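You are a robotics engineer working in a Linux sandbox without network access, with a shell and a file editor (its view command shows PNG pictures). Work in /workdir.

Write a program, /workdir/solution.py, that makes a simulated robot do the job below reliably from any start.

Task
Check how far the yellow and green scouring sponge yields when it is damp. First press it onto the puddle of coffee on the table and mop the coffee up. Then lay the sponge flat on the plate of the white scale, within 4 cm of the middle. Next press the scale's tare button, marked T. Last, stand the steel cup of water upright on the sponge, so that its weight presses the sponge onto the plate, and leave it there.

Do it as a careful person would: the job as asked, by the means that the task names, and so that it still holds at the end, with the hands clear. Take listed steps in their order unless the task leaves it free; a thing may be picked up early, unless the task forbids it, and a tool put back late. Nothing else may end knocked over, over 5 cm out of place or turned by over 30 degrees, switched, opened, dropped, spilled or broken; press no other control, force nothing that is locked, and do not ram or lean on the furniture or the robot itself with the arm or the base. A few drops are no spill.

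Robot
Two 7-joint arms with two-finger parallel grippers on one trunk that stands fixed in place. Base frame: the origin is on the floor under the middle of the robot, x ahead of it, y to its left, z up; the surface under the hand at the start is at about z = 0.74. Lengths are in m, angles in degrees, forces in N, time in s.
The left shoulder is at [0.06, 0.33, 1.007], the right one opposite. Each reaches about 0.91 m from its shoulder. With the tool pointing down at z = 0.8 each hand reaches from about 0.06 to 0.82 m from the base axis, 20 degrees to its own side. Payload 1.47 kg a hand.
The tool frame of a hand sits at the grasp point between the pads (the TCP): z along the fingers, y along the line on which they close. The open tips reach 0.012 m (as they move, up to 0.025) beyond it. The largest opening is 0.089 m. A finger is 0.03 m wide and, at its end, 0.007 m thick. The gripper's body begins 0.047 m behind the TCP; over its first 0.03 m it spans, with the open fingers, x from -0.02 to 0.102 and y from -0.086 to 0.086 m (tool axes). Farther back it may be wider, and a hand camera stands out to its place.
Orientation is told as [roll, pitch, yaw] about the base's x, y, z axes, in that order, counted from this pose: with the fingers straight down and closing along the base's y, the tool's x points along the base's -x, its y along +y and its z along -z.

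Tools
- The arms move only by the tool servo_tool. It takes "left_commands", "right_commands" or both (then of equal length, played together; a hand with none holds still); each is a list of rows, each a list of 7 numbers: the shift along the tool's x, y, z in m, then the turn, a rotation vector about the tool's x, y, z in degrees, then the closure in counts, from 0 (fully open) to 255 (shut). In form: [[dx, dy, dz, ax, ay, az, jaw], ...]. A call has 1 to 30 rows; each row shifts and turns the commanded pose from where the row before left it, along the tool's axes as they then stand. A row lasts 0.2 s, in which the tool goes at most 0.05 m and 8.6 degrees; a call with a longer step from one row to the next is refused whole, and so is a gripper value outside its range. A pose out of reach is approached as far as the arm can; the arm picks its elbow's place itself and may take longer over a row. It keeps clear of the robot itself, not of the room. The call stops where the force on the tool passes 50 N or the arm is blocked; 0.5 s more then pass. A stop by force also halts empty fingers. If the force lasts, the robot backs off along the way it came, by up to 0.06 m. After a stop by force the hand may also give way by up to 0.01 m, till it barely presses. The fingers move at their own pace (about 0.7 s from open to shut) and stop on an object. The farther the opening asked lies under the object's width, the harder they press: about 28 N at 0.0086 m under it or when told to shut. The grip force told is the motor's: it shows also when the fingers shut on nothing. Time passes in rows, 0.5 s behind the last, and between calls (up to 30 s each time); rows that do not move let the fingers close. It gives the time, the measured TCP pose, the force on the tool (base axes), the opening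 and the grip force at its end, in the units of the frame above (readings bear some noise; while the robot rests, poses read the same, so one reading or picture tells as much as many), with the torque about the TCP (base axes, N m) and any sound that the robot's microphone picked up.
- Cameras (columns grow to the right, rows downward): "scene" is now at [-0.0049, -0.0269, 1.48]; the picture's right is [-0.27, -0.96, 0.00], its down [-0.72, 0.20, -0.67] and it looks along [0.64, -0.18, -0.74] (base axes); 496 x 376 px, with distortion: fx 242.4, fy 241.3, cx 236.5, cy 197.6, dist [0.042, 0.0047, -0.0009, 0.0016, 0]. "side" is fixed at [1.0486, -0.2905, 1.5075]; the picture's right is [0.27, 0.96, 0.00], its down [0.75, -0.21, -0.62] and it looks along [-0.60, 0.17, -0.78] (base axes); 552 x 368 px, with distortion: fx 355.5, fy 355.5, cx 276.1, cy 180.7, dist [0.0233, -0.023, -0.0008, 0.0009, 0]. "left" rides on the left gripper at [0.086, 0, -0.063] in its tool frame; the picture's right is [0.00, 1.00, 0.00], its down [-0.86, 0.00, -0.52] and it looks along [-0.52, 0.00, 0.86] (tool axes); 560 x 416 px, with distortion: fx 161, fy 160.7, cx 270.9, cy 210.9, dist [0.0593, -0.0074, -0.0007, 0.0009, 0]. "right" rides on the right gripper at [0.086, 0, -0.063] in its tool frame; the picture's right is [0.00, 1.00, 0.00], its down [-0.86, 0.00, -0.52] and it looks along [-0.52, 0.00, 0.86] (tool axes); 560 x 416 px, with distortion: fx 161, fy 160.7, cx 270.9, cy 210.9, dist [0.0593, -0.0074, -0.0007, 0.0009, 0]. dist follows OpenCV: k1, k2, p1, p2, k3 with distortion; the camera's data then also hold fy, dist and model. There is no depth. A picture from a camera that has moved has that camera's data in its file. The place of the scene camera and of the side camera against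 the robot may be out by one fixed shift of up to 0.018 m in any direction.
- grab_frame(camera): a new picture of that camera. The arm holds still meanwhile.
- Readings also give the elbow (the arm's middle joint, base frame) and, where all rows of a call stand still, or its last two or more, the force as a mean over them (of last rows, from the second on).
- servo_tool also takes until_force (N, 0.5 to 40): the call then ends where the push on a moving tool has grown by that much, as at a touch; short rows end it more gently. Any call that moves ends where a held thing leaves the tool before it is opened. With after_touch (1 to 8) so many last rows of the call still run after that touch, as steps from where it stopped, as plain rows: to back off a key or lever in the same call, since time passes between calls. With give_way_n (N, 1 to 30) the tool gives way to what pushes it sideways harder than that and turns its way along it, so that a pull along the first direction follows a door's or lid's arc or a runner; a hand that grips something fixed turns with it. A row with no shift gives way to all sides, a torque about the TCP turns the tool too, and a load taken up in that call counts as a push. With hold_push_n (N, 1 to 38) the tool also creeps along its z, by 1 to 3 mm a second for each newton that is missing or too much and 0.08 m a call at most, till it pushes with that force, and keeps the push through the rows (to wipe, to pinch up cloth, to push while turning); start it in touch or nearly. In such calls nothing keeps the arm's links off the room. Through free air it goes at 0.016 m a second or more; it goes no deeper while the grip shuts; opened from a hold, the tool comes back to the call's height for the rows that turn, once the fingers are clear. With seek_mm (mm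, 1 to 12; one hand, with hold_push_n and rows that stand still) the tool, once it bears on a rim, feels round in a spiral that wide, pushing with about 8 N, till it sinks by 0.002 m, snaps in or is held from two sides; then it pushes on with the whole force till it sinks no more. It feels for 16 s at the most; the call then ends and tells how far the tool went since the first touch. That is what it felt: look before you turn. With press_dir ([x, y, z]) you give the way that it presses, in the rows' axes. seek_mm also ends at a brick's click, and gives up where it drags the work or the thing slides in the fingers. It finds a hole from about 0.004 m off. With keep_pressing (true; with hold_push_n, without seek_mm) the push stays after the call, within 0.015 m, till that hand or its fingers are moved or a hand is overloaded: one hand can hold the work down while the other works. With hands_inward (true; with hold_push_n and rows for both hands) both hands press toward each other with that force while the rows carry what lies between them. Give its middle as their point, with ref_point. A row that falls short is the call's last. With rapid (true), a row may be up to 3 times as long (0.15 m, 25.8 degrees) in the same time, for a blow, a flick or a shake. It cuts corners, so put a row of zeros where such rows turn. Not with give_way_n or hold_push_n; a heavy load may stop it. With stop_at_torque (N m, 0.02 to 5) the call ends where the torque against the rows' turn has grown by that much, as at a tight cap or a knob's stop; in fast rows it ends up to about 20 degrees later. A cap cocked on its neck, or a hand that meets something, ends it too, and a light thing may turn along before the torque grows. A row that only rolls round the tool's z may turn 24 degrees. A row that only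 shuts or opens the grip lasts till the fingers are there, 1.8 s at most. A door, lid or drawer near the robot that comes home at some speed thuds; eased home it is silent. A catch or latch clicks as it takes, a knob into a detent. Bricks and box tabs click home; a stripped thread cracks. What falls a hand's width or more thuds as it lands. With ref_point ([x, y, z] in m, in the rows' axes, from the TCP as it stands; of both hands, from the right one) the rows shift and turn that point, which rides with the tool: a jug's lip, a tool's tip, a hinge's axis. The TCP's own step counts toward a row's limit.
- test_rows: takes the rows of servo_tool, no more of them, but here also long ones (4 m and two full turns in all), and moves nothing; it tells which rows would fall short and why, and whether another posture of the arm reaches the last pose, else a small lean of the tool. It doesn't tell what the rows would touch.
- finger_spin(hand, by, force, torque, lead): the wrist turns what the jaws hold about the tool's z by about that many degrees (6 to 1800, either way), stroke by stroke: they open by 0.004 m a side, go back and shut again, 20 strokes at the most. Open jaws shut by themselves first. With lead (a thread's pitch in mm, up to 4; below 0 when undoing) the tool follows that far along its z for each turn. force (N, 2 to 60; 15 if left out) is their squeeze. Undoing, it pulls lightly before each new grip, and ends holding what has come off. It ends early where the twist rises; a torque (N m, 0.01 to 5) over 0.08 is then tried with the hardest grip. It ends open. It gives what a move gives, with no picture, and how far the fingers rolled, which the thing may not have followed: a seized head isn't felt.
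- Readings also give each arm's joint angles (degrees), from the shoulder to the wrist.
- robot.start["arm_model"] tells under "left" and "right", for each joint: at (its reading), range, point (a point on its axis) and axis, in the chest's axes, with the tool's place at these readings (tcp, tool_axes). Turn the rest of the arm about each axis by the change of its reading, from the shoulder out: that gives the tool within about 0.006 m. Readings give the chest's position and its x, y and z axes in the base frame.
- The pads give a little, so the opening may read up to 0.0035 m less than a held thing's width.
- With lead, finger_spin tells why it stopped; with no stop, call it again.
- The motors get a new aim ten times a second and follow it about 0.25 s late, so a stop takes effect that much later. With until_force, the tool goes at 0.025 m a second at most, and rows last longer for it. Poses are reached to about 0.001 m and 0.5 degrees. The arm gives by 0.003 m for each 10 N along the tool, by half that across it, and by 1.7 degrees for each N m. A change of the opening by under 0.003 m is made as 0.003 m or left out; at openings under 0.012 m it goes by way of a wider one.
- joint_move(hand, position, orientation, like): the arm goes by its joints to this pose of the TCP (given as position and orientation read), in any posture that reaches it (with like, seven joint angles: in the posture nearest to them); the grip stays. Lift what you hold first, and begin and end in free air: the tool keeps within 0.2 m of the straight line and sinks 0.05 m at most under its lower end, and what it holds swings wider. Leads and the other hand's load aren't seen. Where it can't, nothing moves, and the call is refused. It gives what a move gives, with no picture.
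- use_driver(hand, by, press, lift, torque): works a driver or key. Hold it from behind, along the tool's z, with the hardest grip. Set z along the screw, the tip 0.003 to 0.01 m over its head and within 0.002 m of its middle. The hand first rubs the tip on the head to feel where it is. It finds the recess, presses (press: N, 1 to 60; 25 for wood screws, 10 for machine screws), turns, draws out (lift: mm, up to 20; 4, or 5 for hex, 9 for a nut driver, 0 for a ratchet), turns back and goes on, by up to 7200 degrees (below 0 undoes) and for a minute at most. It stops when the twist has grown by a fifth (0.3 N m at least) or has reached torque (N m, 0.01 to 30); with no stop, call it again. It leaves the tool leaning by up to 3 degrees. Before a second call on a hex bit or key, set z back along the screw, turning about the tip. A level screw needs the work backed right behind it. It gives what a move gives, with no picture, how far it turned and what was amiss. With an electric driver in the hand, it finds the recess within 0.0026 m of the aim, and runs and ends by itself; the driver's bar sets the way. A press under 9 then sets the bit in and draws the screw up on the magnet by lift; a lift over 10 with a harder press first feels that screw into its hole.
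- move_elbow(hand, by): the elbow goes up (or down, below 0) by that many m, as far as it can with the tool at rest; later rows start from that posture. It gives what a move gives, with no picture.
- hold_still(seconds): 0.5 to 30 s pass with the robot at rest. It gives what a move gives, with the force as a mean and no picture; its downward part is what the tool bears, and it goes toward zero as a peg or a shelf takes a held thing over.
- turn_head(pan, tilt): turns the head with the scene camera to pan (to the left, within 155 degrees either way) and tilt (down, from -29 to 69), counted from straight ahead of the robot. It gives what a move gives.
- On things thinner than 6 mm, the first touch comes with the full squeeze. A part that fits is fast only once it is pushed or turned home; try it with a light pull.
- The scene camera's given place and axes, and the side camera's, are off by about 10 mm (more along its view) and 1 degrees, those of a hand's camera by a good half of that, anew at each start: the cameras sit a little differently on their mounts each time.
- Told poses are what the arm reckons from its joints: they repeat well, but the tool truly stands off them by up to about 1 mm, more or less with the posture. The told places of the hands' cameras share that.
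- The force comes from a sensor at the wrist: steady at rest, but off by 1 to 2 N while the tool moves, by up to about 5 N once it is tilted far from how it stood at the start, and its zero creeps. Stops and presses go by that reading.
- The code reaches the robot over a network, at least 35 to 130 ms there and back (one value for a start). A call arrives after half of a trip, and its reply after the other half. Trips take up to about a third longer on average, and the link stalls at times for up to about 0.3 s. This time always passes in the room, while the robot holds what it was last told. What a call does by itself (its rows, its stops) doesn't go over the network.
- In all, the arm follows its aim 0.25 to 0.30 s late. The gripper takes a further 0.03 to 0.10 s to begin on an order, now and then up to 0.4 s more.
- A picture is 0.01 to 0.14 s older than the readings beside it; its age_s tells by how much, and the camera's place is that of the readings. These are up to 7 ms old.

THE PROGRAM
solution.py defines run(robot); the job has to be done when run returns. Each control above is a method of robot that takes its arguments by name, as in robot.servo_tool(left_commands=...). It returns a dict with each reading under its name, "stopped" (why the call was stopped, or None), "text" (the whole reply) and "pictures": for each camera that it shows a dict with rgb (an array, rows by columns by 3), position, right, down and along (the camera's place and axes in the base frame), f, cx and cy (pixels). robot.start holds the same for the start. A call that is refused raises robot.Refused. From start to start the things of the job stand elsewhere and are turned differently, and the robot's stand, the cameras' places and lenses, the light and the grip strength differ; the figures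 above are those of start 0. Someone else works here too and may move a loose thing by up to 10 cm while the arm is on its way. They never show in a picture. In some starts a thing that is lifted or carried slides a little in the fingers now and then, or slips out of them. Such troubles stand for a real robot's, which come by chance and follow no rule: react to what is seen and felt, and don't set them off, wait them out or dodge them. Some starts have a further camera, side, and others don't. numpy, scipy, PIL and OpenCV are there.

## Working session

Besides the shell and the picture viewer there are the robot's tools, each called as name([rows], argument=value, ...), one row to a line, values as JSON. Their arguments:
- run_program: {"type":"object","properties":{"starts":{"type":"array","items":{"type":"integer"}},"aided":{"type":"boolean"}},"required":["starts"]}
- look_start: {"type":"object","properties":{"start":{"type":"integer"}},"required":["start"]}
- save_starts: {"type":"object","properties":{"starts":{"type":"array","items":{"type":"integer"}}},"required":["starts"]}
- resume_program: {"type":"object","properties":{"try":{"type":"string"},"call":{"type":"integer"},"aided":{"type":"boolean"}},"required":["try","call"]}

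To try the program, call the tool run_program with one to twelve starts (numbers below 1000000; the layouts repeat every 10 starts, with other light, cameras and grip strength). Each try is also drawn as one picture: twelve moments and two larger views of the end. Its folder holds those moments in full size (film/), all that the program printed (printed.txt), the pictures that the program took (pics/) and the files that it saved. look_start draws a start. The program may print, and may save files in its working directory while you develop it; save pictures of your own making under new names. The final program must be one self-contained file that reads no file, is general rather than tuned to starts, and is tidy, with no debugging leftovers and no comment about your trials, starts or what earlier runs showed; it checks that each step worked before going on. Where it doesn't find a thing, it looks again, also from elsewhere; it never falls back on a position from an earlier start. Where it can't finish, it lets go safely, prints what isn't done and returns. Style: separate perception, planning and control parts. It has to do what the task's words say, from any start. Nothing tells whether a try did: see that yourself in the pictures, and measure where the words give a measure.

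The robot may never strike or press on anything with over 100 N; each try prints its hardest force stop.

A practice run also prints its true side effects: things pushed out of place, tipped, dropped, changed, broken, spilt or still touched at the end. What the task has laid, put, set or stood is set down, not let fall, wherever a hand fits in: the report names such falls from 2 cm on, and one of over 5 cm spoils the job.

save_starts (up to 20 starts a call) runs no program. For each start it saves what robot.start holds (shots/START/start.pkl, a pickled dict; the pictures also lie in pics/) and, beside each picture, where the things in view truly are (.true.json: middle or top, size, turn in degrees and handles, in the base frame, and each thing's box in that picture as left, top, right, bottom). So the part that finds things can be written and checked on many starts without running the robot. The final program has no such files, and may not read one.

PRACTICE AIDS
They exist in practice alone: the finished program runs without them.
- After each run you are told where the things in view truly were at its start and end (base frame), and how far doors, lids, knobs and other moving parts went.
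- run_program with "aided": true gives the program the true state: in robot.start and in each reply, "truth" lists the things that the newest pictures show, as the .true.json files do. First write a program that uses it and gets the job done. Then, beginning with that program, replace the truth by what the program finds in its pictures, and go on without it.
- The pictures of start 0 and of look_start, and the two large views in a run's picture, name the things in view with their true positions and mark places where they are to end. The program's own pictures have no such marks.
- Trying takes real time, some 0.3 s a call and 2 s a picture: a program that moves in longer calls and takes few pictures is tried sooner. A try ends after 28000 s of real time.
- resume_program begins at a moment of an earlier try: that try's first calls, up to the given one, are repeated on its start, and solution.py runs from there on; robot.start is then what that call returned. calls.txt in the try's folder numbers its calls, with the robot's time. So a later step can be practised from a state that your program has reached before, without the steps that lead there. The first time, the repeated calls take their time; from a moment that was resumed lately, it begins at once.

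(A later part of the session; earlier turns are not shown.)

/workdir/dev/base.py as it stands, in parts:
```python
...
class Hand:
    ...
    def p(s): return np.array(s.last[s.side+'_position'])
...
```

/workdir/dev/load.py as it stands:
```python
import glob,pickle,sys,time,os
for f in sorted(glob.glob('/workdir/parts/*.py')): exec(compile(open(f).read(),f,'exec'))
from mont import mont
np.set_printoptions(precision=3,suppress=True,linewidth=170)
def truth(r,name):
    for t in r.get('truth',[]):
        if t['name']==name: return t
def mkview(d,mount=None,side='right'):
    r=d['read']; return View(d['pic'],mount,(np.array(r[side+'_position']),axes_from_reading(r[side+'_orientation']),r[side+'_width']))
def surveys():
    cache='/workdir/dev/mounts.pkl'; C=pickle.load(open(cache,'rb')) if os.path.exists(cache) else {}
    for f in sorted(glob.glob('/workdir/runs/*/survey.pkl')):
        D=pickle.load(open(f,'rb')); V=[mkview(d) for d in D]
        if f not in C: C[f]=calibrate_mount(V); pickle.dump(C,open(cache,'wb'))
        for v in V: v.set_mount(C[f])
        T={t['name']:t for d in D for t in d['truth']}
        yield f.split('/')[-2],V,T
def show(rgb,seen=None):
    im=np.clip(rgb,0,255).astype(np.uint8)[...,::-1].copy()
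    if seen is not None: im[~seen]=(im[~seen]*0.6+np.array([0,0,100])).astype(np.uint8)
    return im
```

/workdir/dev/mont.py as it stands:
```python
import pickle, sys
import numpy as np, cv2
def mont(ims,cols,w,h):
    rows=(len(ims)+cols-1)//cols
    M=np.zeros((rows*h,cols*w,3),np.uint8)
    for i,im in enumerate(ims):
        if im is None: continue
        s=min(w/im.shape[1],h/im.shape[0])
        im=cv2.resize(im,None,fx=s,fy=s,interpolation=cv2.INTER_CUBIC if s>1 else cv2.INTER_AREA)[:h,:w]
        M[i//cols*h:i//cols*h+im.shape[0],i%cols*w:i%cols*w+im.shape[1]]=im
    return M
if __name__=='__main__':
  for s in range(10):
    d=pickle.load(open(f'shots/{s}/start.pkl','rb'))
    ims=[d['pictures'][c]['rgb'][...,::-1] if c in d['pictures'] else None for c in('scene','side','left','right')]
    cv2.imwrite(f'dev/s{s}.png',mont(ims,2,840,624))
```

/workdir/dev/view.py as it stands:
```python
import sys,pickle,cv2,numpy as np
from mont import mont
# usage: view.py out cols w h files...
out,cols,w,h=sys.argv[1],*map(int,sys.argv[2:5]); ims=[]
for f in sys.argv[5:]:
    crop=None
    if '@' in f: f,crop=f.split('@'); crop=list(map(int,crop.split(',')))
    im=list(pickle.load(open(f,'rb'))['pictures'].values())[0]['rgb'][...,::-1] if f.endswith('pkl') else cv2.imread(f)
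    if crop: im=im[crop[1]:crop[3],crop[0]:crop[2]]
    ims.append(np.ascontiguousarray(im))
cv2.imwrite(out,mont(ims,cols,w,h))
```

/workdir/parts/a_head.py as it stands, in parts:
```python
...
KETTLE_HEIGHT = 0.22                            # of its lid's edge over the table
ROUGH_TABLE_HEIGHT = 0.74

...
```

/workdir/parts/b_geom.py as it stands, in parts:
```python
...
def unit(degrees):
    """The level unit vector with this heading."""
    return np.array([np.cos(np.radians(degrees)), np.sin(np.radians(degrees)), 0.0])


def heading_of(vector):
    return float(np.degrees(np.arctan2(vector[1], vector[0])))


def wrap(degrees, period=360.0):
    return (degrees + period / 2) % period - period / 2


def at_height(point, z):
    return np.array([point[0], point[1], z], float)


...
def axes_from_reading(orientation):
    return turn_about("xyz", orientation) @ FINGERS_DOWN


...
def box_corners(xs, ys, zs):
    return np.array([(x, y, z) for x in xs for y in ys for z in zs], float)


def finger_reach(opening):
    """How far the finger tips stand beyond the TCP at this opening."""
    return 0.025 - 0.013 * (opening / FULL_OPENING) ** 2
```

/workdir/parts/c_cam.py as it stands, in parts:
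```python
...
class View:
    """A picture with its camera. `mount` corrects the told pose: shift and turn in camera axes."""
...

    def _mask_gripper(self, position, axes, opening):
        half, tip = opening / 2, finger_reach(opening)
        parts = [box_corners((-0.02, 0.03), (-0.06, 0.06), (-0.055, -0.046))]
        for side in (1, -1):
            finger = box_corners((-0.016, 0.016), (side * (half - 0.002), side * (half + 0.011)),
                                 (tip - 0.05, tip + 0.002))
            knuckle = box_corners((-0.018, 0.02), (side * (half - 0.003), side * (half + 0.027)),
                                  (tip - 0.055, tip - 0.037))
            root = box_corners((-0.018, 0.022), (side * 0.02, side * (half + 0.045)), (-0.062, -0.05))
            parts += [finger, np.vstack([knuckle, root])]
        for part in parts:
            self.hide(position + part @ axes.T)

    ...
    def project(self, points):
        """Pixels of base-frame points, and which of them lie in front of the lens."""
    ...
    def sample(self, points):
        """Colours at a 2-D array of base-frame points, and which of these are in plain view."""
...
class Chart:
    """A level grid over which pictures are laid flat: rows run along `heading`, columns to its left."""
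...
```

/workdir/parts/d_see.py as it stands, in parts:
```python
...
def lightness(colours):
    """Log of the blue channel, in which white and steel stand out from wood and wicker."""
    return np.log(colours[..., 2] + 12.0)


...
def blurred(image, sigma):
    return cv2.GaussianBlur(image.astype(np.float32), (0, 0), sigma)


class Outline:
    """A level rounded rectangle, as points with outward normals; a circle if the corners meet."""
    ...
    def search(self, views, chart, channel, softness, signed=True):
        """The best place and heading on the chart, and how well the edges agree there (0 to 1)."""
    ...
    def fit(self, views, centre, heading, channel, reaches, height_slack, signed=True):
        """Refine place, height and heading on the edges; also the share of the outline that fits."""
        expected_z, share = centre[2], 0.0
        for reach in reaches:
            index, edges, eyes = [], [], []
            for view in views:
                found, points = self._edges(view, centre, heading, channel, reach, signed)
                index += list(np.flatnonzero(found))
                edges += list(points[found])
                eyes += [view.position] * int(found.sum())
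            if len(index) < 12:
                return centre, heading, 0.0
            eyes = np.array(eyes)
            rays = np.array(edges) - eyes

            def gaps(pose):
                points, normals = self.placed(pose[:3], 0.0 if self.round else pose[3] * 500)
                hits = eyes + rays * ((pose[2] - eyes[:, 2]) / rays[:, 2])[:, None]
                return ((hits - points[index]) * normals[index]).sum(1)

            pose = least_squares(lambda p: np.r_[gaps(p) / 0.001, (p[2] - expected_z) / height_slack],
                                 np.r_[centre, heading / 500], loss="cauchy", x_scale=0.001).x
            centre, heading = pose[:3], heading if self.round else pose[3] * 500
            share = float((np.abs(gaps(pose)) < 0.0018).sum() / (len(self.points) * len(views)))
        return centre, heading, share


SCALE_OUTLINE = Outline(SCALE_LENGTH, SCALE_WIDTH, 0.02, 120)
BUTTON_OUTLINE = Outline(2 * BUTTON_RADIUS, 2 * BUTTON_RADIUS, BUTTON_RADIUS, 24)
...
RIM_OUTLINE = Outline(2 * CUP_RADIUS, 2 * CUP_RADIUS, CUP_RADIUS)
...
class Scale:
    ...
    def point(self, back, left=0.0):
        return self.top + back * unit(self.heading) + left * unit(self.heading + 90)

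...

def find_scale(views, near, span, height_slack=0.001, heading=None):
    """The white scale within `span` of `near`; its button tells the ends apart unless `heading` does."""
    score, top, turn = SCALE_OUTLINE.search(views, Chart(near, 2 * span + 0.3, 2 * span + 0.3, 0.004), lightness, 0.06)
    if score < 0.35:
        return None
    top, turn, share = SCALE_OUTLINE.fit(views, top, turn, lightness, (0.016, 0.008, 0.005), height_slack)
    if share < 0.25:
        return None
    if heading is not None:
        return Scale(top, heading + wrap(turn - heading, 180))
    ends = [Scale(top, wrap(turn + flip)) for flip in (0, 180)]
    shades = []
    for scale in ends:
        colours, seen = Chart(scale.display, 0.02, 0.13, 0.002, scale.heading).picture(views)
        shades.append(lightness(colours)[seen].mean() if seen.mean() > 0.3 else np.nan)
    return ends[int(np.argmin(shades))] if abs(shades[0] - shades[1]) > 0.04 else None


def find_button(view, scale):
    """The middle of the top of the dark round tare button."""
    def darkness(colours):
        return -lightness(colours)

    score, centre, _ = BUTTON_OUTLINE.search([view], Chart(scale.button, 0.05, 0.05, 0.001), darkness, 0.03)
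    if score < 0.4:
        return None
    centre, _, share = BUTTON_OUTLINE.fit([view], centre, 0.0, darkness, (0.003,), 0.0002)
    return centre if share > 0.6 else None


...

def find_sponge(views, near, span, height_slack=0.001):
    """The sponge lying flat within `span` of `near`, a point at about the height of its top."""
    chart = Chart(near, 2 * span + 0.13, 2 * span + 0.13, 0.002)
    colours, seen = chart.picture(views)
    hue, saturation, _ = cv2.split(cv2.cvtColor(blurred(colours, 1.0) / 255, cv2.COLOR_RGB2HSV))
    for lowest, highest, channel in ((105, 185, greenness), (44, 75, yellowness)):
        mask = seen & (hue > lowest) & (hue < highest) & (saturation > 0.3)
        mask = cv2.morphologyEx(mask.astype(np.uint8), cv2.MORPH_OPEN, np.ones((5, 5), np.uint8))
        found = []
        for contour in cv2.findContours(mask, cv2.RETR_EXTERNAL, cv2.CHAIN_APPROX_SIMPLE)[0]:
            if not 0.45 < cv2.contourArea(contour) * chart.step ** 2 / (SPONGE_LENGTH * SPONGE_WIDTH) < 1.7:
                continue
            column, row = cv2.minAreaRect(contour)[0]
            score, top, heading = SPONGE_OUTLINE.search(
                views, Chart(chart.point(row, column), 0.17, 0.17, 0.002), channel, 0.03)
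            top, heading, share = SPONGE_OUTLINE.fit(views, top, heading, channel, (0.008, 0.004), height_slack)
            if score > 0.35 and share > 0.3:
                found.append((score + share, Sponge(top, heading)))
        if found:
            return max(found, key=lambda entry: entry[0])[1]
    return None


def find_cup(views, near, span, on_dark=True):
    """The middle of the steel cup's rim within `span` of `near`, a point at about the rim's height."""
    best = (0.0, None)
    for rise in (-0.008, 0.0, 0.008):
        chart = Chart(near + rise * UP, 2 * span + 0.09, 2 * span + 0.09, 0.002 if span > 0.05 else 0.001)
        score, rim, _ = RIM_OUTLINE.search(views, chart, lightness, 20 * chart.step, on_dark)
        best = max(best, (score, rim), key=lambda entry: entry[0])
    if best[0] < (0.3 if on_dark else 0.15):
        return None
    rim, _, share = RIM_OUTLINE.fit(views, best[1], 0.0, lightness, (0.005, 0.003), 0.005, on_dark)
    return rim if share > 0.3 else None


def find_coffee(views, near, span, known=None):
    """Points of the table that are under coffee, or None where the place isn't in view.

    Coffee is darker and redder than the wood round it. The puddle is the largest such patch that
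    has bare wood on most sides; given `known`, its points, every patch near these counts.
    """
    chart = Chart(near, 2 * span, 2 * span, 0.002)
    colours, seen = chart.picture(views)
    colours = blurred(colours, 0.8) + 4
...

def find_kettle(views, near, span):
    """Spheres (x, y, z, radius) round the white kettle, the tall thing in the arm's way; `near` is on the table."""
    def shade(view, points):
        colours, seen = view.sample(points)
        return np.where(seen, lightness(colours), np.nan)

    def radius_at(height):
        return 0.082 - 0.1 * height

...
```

View /workdir/dev/v.png

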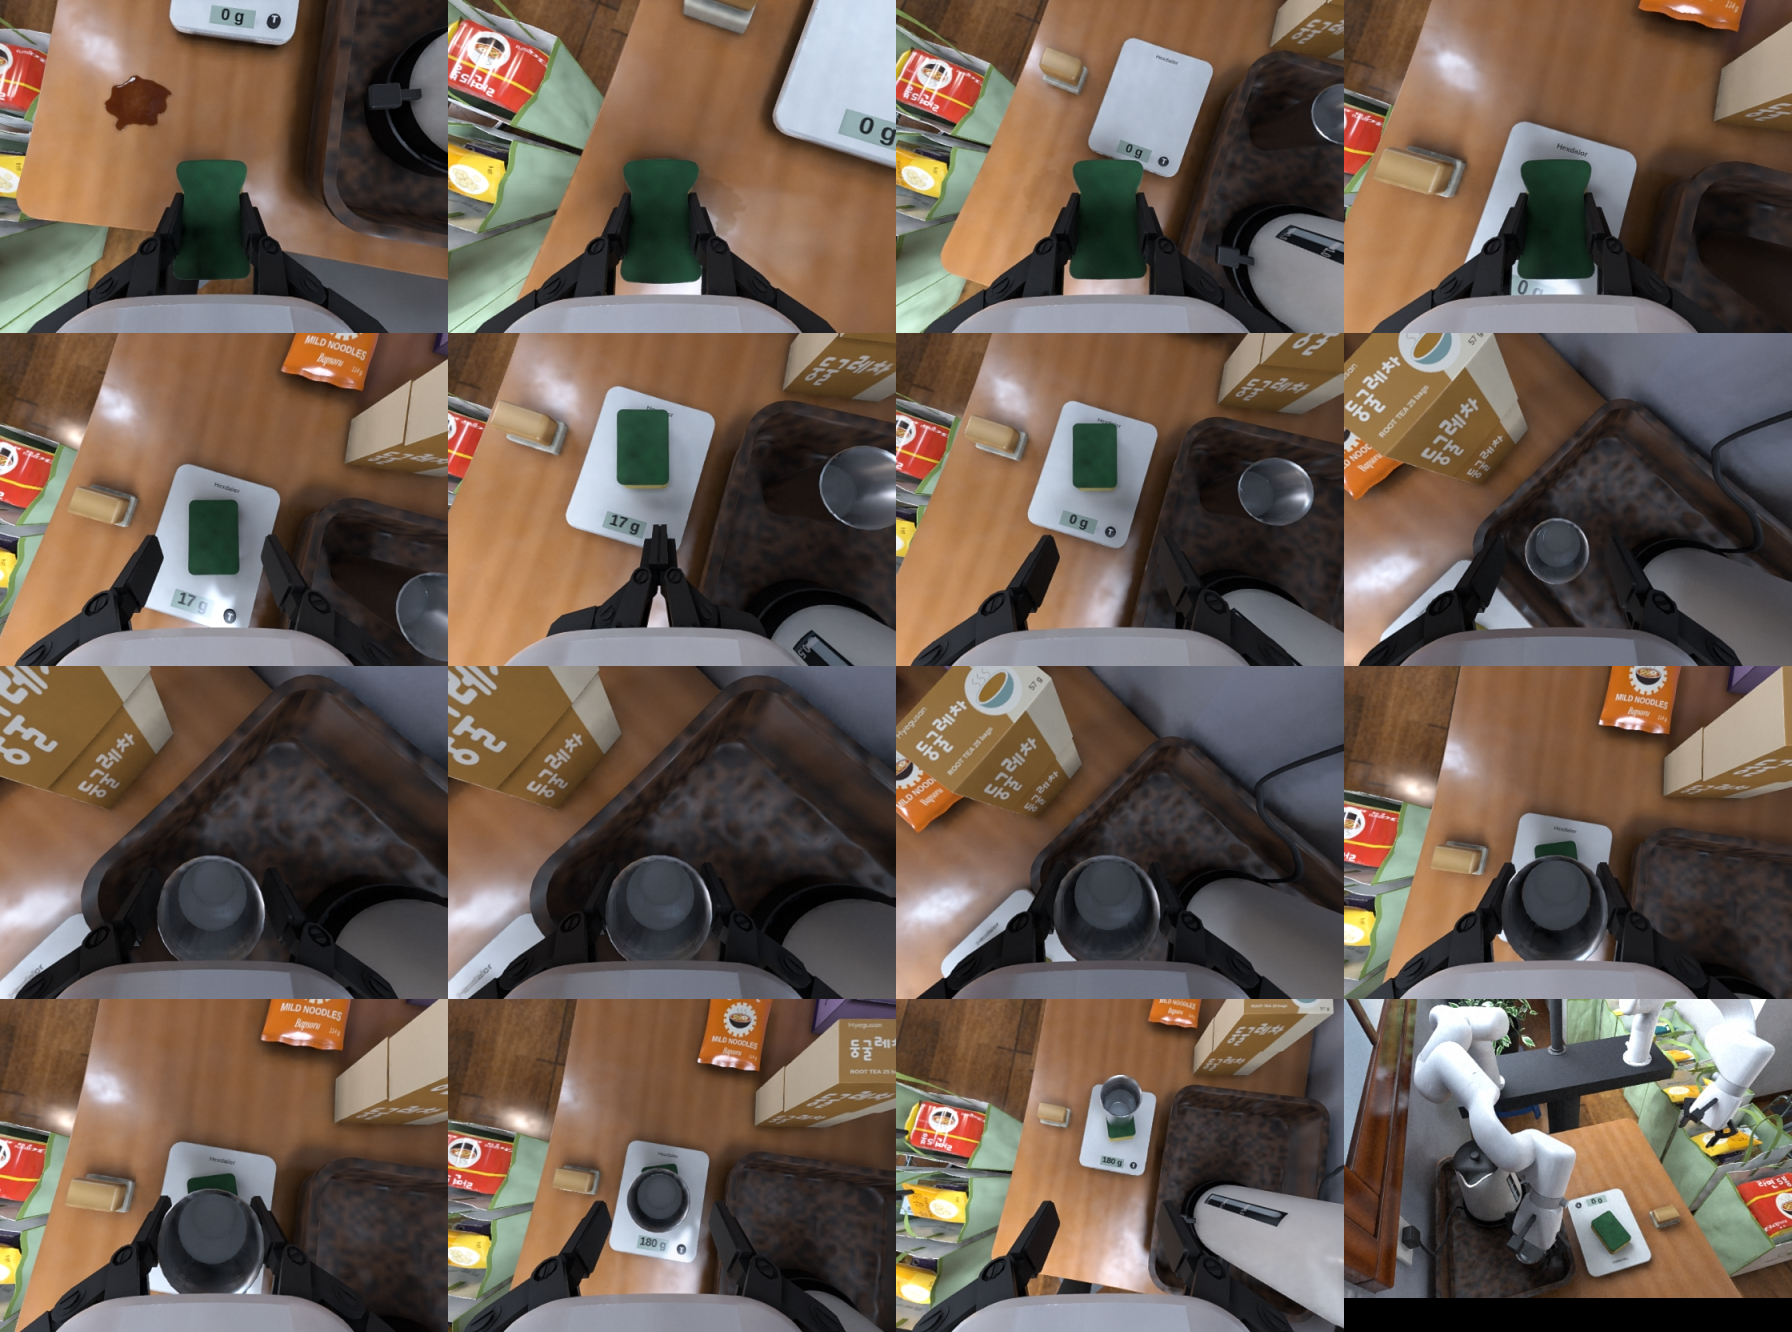

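```bash
cd /workdir; python3 - <<'E'
import re
s=open('parts/d_see.py').read()
s=s.replace('''            pose = least_squares(lambda p: np.r_[gaps(p) / 0.001, (p[2] - expected_z) / height_slack],
                                 np.r_[centre, heading / 500], loss="cauchy", x_scale=0.001).x
''','''            def residuals(pose):
                misses = gaps(pose) / 0.001
                return np.r_[misses / np.sqrt(1 + misses ** 2 / 4), (pose[2] - expected_z) / height_slack]

            pose = least_squares(residuals, np.r_[centre, heading / 500], x_scale=0.001).x
''')
i=s.index('def find_kettle')
s=s[:i]+'''def find_kettle(views, near, span, scale):
    """Spheres (x, y, z, radius) round the white kettle, the tall thing in the arm's way; `near` is on the table."""
    def shade(view, points):
        colours, seen = view.sample(points)
        return np.where(seen, lightness(colours), np.nan)

    def radius_at(height):
        return 0.082 - 0.1 * height

    def mean_contrast(contrasts, least):
        contrasts = np.clip(contrasts, -1.0, 1.0)
        return np.nansum(contrasts, 0) / np.maximum(np.isfinite(contrasts).sum(0), least)

    chart = Chart(near, 2 * span, 2 * span, 0.005)
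    flanks, lids = [], []
    for view in views:
        toward = (view.position - chart.points) * [1, 1, 0]
        toward /= np.linalg.norm(toward, axis=-1, keepdims=True) + 1e-9
        for aside in (np.cross(UP, toward), np.cross(toward, UP)):
            lid = shade(view, chart.points + KETTLE_HEIGHT * UP + 0.035 * (toward + aside))
            for height in (0.07, 0.12, 0.17):
                axis, radius = chart.points + height * UP, radius_at(height)
                flanks.append(shade(view, axis + radius * (0.65 * toward + 0.76 * aside))
                              - shade(view, axis + (radius + 0.015) * aside))
                lids.append(shade(view, axis + radius * (0.8 * toward + 0.6 * aside)) - lid)
    score = blurred(mean_contrast(flanks, 3 * len(views)) + mean_contrast(lids, 3 * len(views)), 1.0)
    score[np.linalg.norm((chart.points - scale.top)[..., :2], axis=-1) < SCALE_WIDTH] = 0.0
    if score.max() < 0.8:
        return np.zeros((0, 4))
    foot = chart.point(*np.unravel_index(score.argmax(), chart.shape))

    def place(turn, out, height):
        return foot + out * unit(turn) + height * UP

    bow = [(0.08, 0.205), (0.105, 0.2), (0.12, 0.18), (0.123, 0.15), (0.12, 0.12), (0.11, 0.09)]
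    marks = [(0, out, height, -1) for out, height in bow] + [(180, 0.07, 0.2, 2), (180, 0.063, 0.18, 2)]
    marks += [(side + turn, radius_at(height), height, sign) for side in (90, -90) for height in (0.1, 0.13)
              for turn, sign in ((-25, 0.5), (0, -1), (25, 0.5))]
    turns = np.arange(0, 360, 5)
    points = np.array([[place(turn + mark[0], *mark[1:3]) for mark in marks] for turn in turns])
    agreement = np.zeros(len(turns))
    for view in views:
        facing = ((view.position - points) * (points - foot))[..., :2].sum(-1) > 0
        whiteness = np.clip(shade(view, points) - np.log(95), -0.5, 0.5)
        agreement += np.nansum(whiteness * facing * [mark[3] for mark in marks], 1)
    handle = turns[agreement.argmax()]
    spheres = [(*place(0, 0, height), radius_at(height) + 0.006) for height in (0.04, 0.08, 0.12, 0.16, 0.186)]
    spheres += [(*place(turn, 0.045, KETTLE_HEIGHT - 0.008), 0.022) for turn in range(0, 360, 40)]
    spheres += [(*place(handle + 180, 0.07, 0.205), 0.022)]
    return np.array(spheres + [(*place(handle, out, height), 0.024) for out, height in bow])
'''
s=s.replace('def find_sponge(views, near, span, height_slack=0.001):','def find_sponge(views, near, span):').replace('channel, (0.008, 0.004), height_slack)','channel, (0.008, 0.004), FIXED)')
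s=s.replace('def find_scale(views, near, span, height_slack=0.001, heading=None):','def find_scale(views, near, span, height_slack=FIXED, heading=None):')
s=s.replace('darkness, (0.003,), 0.0002)','darkness, (0.003,), FIXED)')
s=s.replace('SCALE_OUTLINE = Outline(','FIXED = 1e-5    # slack for a height that is known\nSCALE_OUTLINE = Outline(')
i=s.index('def find_cup'); j=s.index('def find_coffee')
s=s[:i]+'''def find_cup(views, near, span, height_slack=FIXED, on_dark=True):
    """The middle of the steel cup's rim within `span` of `near`, a point at about the rim's height."""
    best = (0.0, None)
    for rise in (0.0,) if height_slack == FIXED else np.linspace(-0.016, 0.008, 7):
        chart = Chart(near + rise * UP, 2 * span + 0.09, 2 * span + 0.09, 0.002 if span > 0.05 else 0.001)
        score, rim, _ = RIM_OUTLINE.search(views, chart, lightness, 20 * chart.step, on_dark)
        best = max(best, (score, rim), key=lambda entry: entry[0])
    if best[0] < (0.3 if on_dark else 0.15):
        return None
    rim, _, share = RIM_OUTLINE.fit(views, best[1], 0.0, lightness, (0.005, 0.003), height_slack, on_dark)
    return rim if share > 0.3 else None


'''+s[j:]
open('parts/d_see.py','w').write(s)
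E
cd dev; cat > t2.py <<'E'
from load import *
for n,V,T in surveys():
    t=time.time(); V5=V[:5]
    pan=np.array(T['packing scale pan']['top'])
    sc=find_scale(V5,np.array([0.7,-0.1,0.758]),0.3,0.02); tz=0.74
    s=f"{n[4:]:8s} scale {((sc.plate-pan)*1000).round(1)} {sc.heading:.1f}"
    sp=find_sponge(V5,np.array([0.65,-0.1,tz+SPONGE_HEIGHT]),0.4); k=np.array(T['sponge']['corners']); e=max([k[1]-k[0],k[2]-k[1]],key=lambda v:np.hypot(*v[:2]))
    cup=find_cup(V5,np.array([0.7,-0.1,tz+0.086]),0.4); tc=at_height(T['steel cup']['centre'],0.826)
    c1=find_cup([V[4]],cup,0.1)
    t1=time.time();K=find_kettle(V5,np.array([0.7,-0.1,tz]),0.45,sc)
    print(s,'sp',sp and ((sp.top-at_height(T['sponge']['centre'],0.772))*1000).round(1),sp and round(wrap(sp.heading-heading_of(e),180),1),'cup',((cup-tc)*1000).round(1)[:2],((c1-tc)*1000).round(1)[:2],
      'kettle',((K[0,:2]-T['kettle base']['centre'][:2])*1000).round(),round(heading_of(K[-1,:3]-K[0,:3])),round(t1-t,1),round(time.time()-t1,1))
    if n in('007_start0','007_start17'):
        ims=[]
        for v in V[:6]:
            im=show(v.rgb)
            for s in K:
                u,a=v.project(s[:3]); d=(s[:3]-v.position)@v.axes[:,2]
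                if a: cv2.circle(im,tuple(np.round(u).astype(int).tolist()),int(s[3]*v.lens[0,0]/d),(0,0,255),1)
            ims.append(im)
        cv2.imwrite('v.png',mont(ims,3,560,416))
E
python3 t2.py
```

```text
start0   scale [-0.4 -1.6 -2. ] -0.1 sp [ 0.1 -0.8 -0. ] -0.2 cup [-0.2 -1.5] [ 1. -1.] kettle [-2. -4.] 150 1.3 0.2
start1   scale [-1.4 -1.3 -1.1] -0.0 sp [-0.5 -2.7 -0. ] 0.1 cup [-0.8 -2. ] [-2.9  2.9] kettle [-2. -4.] 150 1.1 0.2
start15  scale [-1.7 -0.3 -0.7] 0.0 sp [-0.3 -1.4 -0. ] 0.7 cup [-1.9  2.9] [-3.  -0.8] kettle [-2.  1.] 150 1.1 0.2
start17  scale [-0.2  0.3 -1.3] -0.0 sp [-1.5 -1.6 -0. ] -0.4 cup [-2.   1.1] [ 0.9 -0.1] kettle [ 3. -9.] -100 1.1 0.2
start2   scale [-0.4 -1.7  0. ] -0.3 sp [ 1.4 -0.4 -0. ] 0.5 cup [ 0.6 -2.5] [-2.4 -1.8] kettle [-2. -4.] 150 1.1 0.2
start3   scale [ 0.3 -2.   1.2] -0.1 sp [ 2.6 -4.9 -0. ] -0.6 cup [ 1.5 -3.9] [ 0.7 -3.9] kettle [-2. -4.] 150 1.1 0.2
start4   scale [ 0.8 -0.6 -2.5] -0.1 sp [ 1.4 -1.5 -0. ] -0.3 cup [ 0.1 -0.4] [-1.1 -1.4] kettle [-2. -4.] 150 1.1 0.2
start5   scale [-2.9  0.6  0. ] 0.1 sp [-1.5 -1.2 -0. ] 0.7 cup [-2.6  4.8] [-4.3 -0.4] kettle [-2.  1.] 150 1.1 0.2
start6   scale [0.8 0.2 2.9] 0.1 sp [ 2.5 -0.8 -0. ] 1.0 cup [ 0.4 -1.2] [5.6 0.8] kettle [ 3. -9.] -115 1.1 0.2
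start7   scale [ 0.2  0.2 -0.3] 0.0 sp [-0.6 -1.8 -0. ] 0.4 cup [-1.6  0.6] [-1.3 -0.4] kettle [ 3. -9.] -125 0.9 0.2
start8   scale [-1.5 -3.2  0.8] -0.0 sp [ 0.7 -3.9 -0. ] -1.5 cup [-4.   0.3] [-0.9 -4.5] kettle [-2. -4.] -105 0.9 0.2
start9   scale [-1.2 -0.4 -0.7] 0.1 sp [ 0.8 -4.2 -0. ] 0.3 cup [-0.2 -1.5] [1.2 0.5] kettle [-2. -4.] 150 0.9 0.2
```

View /workdir/dev/v.png

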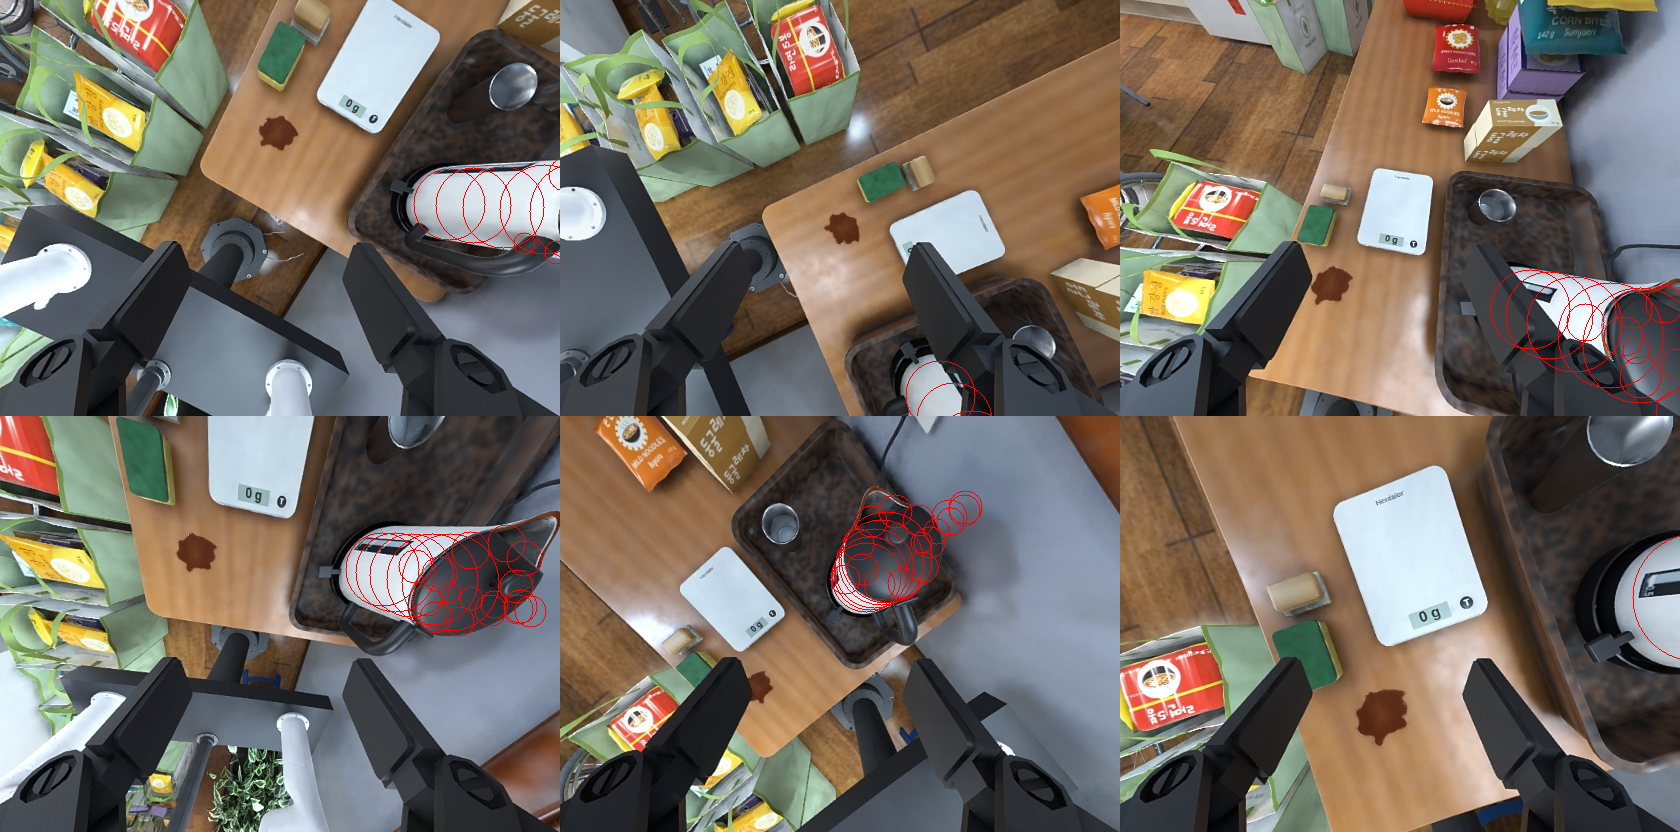

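```bash
cd /workdir/dev; cat > t4.py <<'E'
from load import *
ims=[]
for n,V,T in surveys():
    if n not in('007_start0','007_start17','007_start8'): continue
    foot=at_height(T['kettle base']['centre'],0.74)
    for v in [V[0],V[3],V[4]]:
        tt,hh=np.meshgrid(np.arange(-60,260,1.0),np.arange(0.25,0.0,-0.001))
        r=0.082-0.1*hh
        P=foot+np.stack([r*np.cos(np.radians(tt)),r*np.sin(np.radians(tt)),hh],-1)
        c,s=v.sample(P); s&=((v.position-P)*(P-foot))[...,:2].sum(-1)>0
        ims.append(show(c,s))
    for v in [V[0]]:
        oo,hh=np.meshgrid(np.arange(-0.16,0.16,0.001),np.arange(0.25,0.0,-0.001))
        P=foot+oo[...,None]*unit(160)+hh[...,None]*UP
        c,s=v.sample(P); ims.append(show(c,s))
cv2.imwrite('v.png',mont(ims,4,400,312))
E
python3 t4.py
```

```text
(no output)
```

View /workdir/dev/v.png

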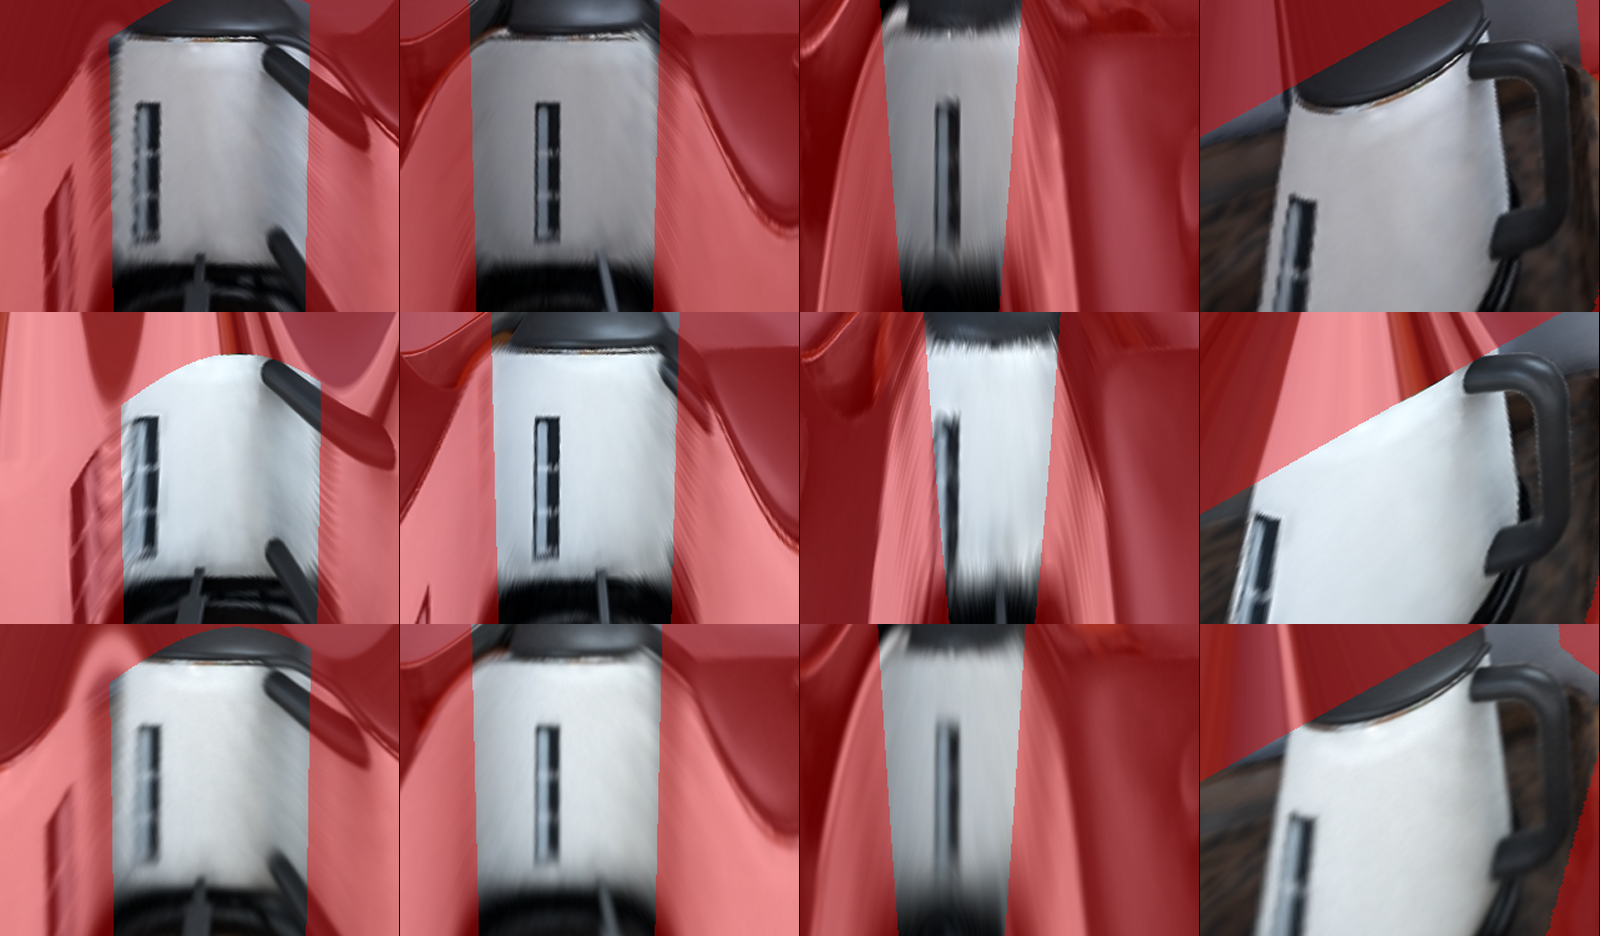

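```bash
cd /workdir; python3 - <<'E'
s=open('parts/d_see.py').read()
i=s.index('    bow = [(0.08, 0.205)')
s=s[:i]+'''    turns = np.arange(0, 360, 4)
    wall = np.array([[place(turn, radius_at(height), height) for height in (0.08, 0.11, 0.14)] for turn in turns])
    strips = []
    for view in views:
        facing = ((view.position - wall) * (wall - foot))[..., :2].sum(-1) > 0
        shades = np.where(facing, shade(view, wall), np.nan)
        strips += list((np.minimum(np.roll(shades, 4, 0), np.roll(shades, -4, 0)) - shades).T)
    gauge = mean_contrast(strips, 6)
    handle = turns[gauge.argmax()] + KETTLE_GAUGE_TO_HANDLE if gauge.max() > 0.3 else heading_of(-foot)
    bow = [(0.085, 0.203), (0.115, 0.197), (0.124, 0.165), (0.124, 0.13), (0.124, 0.095), (0.11, 0.062)]
    spheres = [(*place(0, 0, height), radius_at(height) + 0.006) for height in (0.04, 0.08, 0.12, 0.16, 0.186)]
    spheres += [(*place(turn, 0.045, KETTLE_HEIGHT - 0.008), 0.022) for turn in range(0, 360, 40)]
    spheres += [(*place(handle + 180, 0.07, 0.21), 0.022)]
    return np.array(spheres + [(*place(handle, out, height), 0.024) for out, height in bow])
'''
open('parts/d_see.py','w').write(s)
s=open('parts/a_head.py').read()
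s=s.replace('ROUGH_TABLE','KETTLE_GAUGE_TO_HANDLE = 100                    # degrees round its axis\nROUGH_TABLE')
open('parts/a_head.py','w').write(s)
E
cd dev; python3 t2.py | cut -d' ' -f1,20-; cat > t5.py <<'E'
from load import *
M=pickle.load(open('mounts.pkl','rb'))['/workdir/runs/007_start0/survey.pkl']
def v(n,p,o,w):
    r=pickle.load(open(f'../runs/005_start0/{n}.pkl','rb'))
    return View(r['pictures']['right'],M,(np.array(p),axes_from_reading(o),w)),truth(r,'steel cup')
for n,p,o,w in [('m',[0.6915,-0.1459,0.8665],[0,34.9,-163.1],.0889),('n',[0.8057,-0.3065,0.8721],[0,35,135],.0889),('o',[0.8055,-0.3057,0.8118],[0,35,135],.0889),('p',[0.8056,-0.3054,0.8122],[0,35,135],.0727),
  ('q',[0.8052,-0.3043,0.8821],[0,35,135.1],.0727),('r',[0.8059,-0.0884,0.8815],[.1,35,-170.1],.0727),('s',[0.8057,-0.0882,0.8524],[-.1,35.1,-170.2],.0731),('t',[0.7875,-0.0928,0.9122],[0,35,-170.2],.0886),('u',[0.6193,-0.1014,0.9789],[-.2,35.1,-170],.0886)]:
    V,t=v(n,p,o,w); tc=at_height(t['centre'],t['foot_top_z'][1]); s=n
    for dark in (True,False):
        for slack in (FIXED,0.005):
            t0=time.time(); c=find_cup([V],tc+[0.004,0.003,0],0.03,slack,dark); s+=f' | {None if c is None else ((c-tc)*1000).round(1)}'
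        s+=' %.2f'%RIM_OUTLINE.search([V],Chart(tc,0.15,0.15,0.001),lightness,0.02,dark)[0]
    print(s,round(time.time()-t0,2))
E
python3 t5.py
```

```text
start0 [ 1. -1.] kettle [-2. -4.] 160 1.0 0.2
start1  2.9] kettle [-2. -4.] 160 0.9 0.1
start15 -0.8] kettle [-2.  1.] 160 0.9 0.1
start17 [ 0.9 -0.1] kettle [ 3. -9.] 160 0.8 0.2
start2 0.6 -2.5] [-2.4 -1.8] kettle [-2. -4.] 160 0.9 0.2
start3 [ 1.5 -3.9] [ 0.7 -3.9] kettle [-2. -4.] 160 1.0 0.2
start4 -0.4] [-1.1 -1.4] kettle [-2. -4.] 160 0.9 0.2
start5  4.8] [-4.3 -0.4] kettle [-2.  1.] 160 0.9 0.2
start6 [5.6 0.8] kettle [ 3. -9.] 160 0.9 0.2
start7 0.6] [-1.3 -0.4] kettle [ 3. -9.] 160 0.9 0.2
start8  0.3] [-0.9 -4.5] kettle [-2. -4.] 160 1.0 0.2
start9 0.5] kettle [-2. -4.] 160 1.0 0.2
m | [-0.9  0.6  0. ] | [-2.6  4.4  3.5] 0.90 | [-0.9  0.6  0. ] | [-2.6  4.4  3.5] 0.80 0.09
n | [-0.2 -0.2  0. ] | [ 0.4 -0.9  2.9] 0.88 | [-0.2 -0.2  0. ] | [ 0.4 -0.9  2.9] 0.79 0.09
o | [ 0.4 -0.8  0. ] | [ 0.5 -0.9  0.5] 0.77 | [ 0.4 -0.8  0. ] | [ 0.5 -0.9  0.5] 0.70 0.09
p | None | [ 17.5 -63.6  -4.3] 0.40 | None | [ -0.6  -1.1 -12.8] 0.37 0.09
q | [ 11.5 -20.7  -0. ] | [ 11.8 -19.7  -3.1] 0.40 | [ 18.9 -14.6  -0. ] | [ -0.2  -0.3 -13.8] 0.37 0.1
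r | [27.6 -0.   0. ] | [27.4 -1.6  4.4] 0.53 | [10.3 -3.1  0. ] | [ 1.5 -3.5 -9.8] 0.47 0.1
s | None | [28.9  1.3  7. ] 0.34 | [ 9.9 -1.3  0. ] | [ -0.7  -0.2 -14. ] 0.50 0.12
t | [-57.  -27.4   0. ] | [-55.5 -27.    5.4] 0.55 | [ 0.1 -0.9 -0. ] | [-2.2  0.8 -6.5] 0.68 0.09
u | [-29.2 -64.4   0. ] | None 0.37 | [-0.9 -0.7 -0. ] | [  5.4   0.8 -14.2] 0.65 0.09
```

```bash
cd /workdir/dev; R=../runs/005_start0; C=@170,210,360,400; python3 view.py v.png 3 500 500 $R/o.pkl$C $R/q.pkl$C $R/r.pkl$C $R/s.pkl$C $R/t.pkl@190,170,340,320 $R/u.pkl@230,80,330,180
```

```text
(no output)
```

View /workdir/dev/v.png

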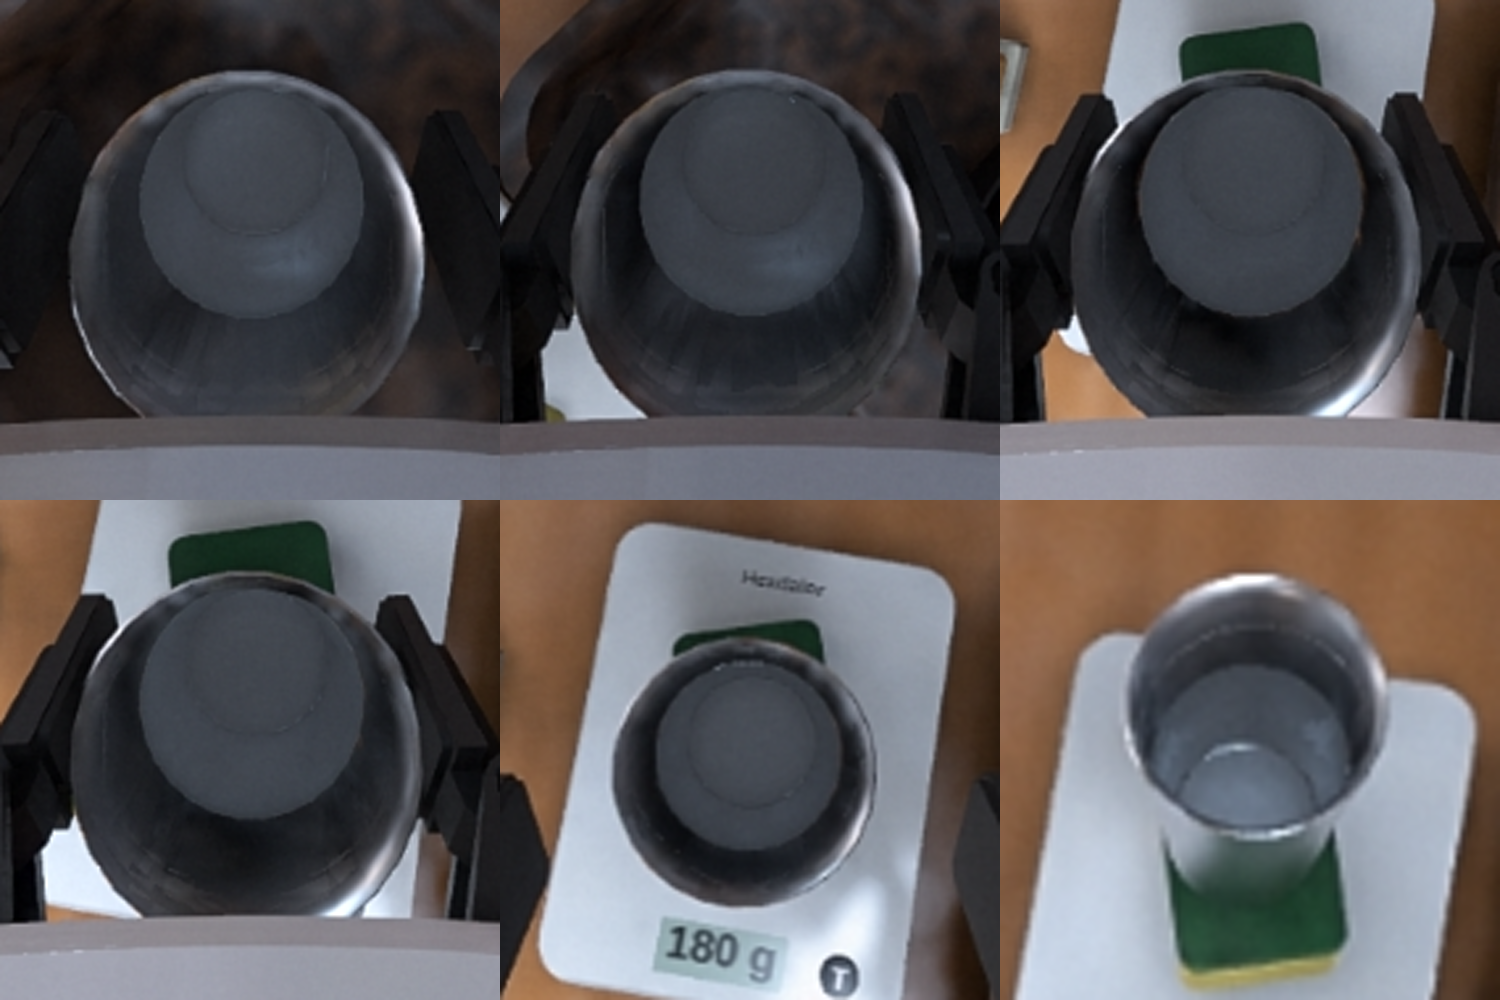

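```bash
cd /workdir; python3 - <<'E'
s=open('parts/c_cam.py').read()
s=s.replace('''    def _mask_gripper(self, position, axes, opening):
        half, tip = opening / 2, finger_reach(opening)
        parts = [box_corners((-0.02, 0.03), (-0.06, 0.06), (-0.055, -0.046))]
        for side in (1, -1):
''','''    def _mask_gripper(self, position, axes, opening, fingers=True):
        half, tip = opening / 2, finger_reach(opening)
        parts = [box_corners((-0.02, 0.03), (-0.06, 0.06), (-0.055, -0.046))]
        for side in (1, -1) if fingers else ():
''')
open('parts/c_cam.py','w').write(s)
E
cd dev; sed -i 's/axes_from_reading(o),w))/axes_from_reading(o),w,False))/' t5.py; python3 t5.py
```

```text
m | [-0.9  0.6  0. ] | [-2.6  4.4  3.5] 0.90 | [-0.9  0.6  0. ] | [-2.6  4.4  3.5] 0.80 0.09
n | [-0.2 -0.2  0. ] | [ 0.4 -0.9  2.9] 0.88 | [-0.2 -0.2  0. ] | [ 0.4 -0.9  2.9] 0.79 0.09
o | [ 0.4 -0.8  0. ] | [ 0.4 -0.8  0.3] 0.93 | [ 0.4 -0.8  0. ] | [ 0.4 -0.8  0.3] 0.86 0.1
p | [ 0.7 -0.6  0. ] | [ 0.7 -0.6  0.1] 0.93 | [ 0.7 -0.6  0. ] | [ 0.7 -0.6  0.1] 0.85 0.1
q | [ 0.3 -0.8 -0. ] | [ 0.2 -0.7 -0.3] 0.66 | [ 0.3 -0.8 -0. ] | [ 0.3 -0.8 -0.3] 0.75 0.09
r | [27.8 -3.2  0. ] | [-1.9 -4.3  7.3] 0.38 | [ 0.6 -0.7 -0. ] | [-2.7  1.7 -6.3] 0.60 0.09
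s | [ 0.3  0.5 -0. ] | [-3.7 -0.9 -0.2] 0.37 | [ 0.2 -0.  -0. ] | [-0.1  0.1 -1.5] 0.63 0.09
t | [-57.  -27.4   0. ] | [-55.5 -27.    5.4] 0.55 | [ 0.1 -0.9 -0. ] | [-2.2  0.8 -6.5] 0.68 0.1
u | [-29.2 -64.4   0. ] | None 0.37 | [-0.9 -0.7 -0. ] | [  5.4   0.8 -14.2] 0.65 0.09
```

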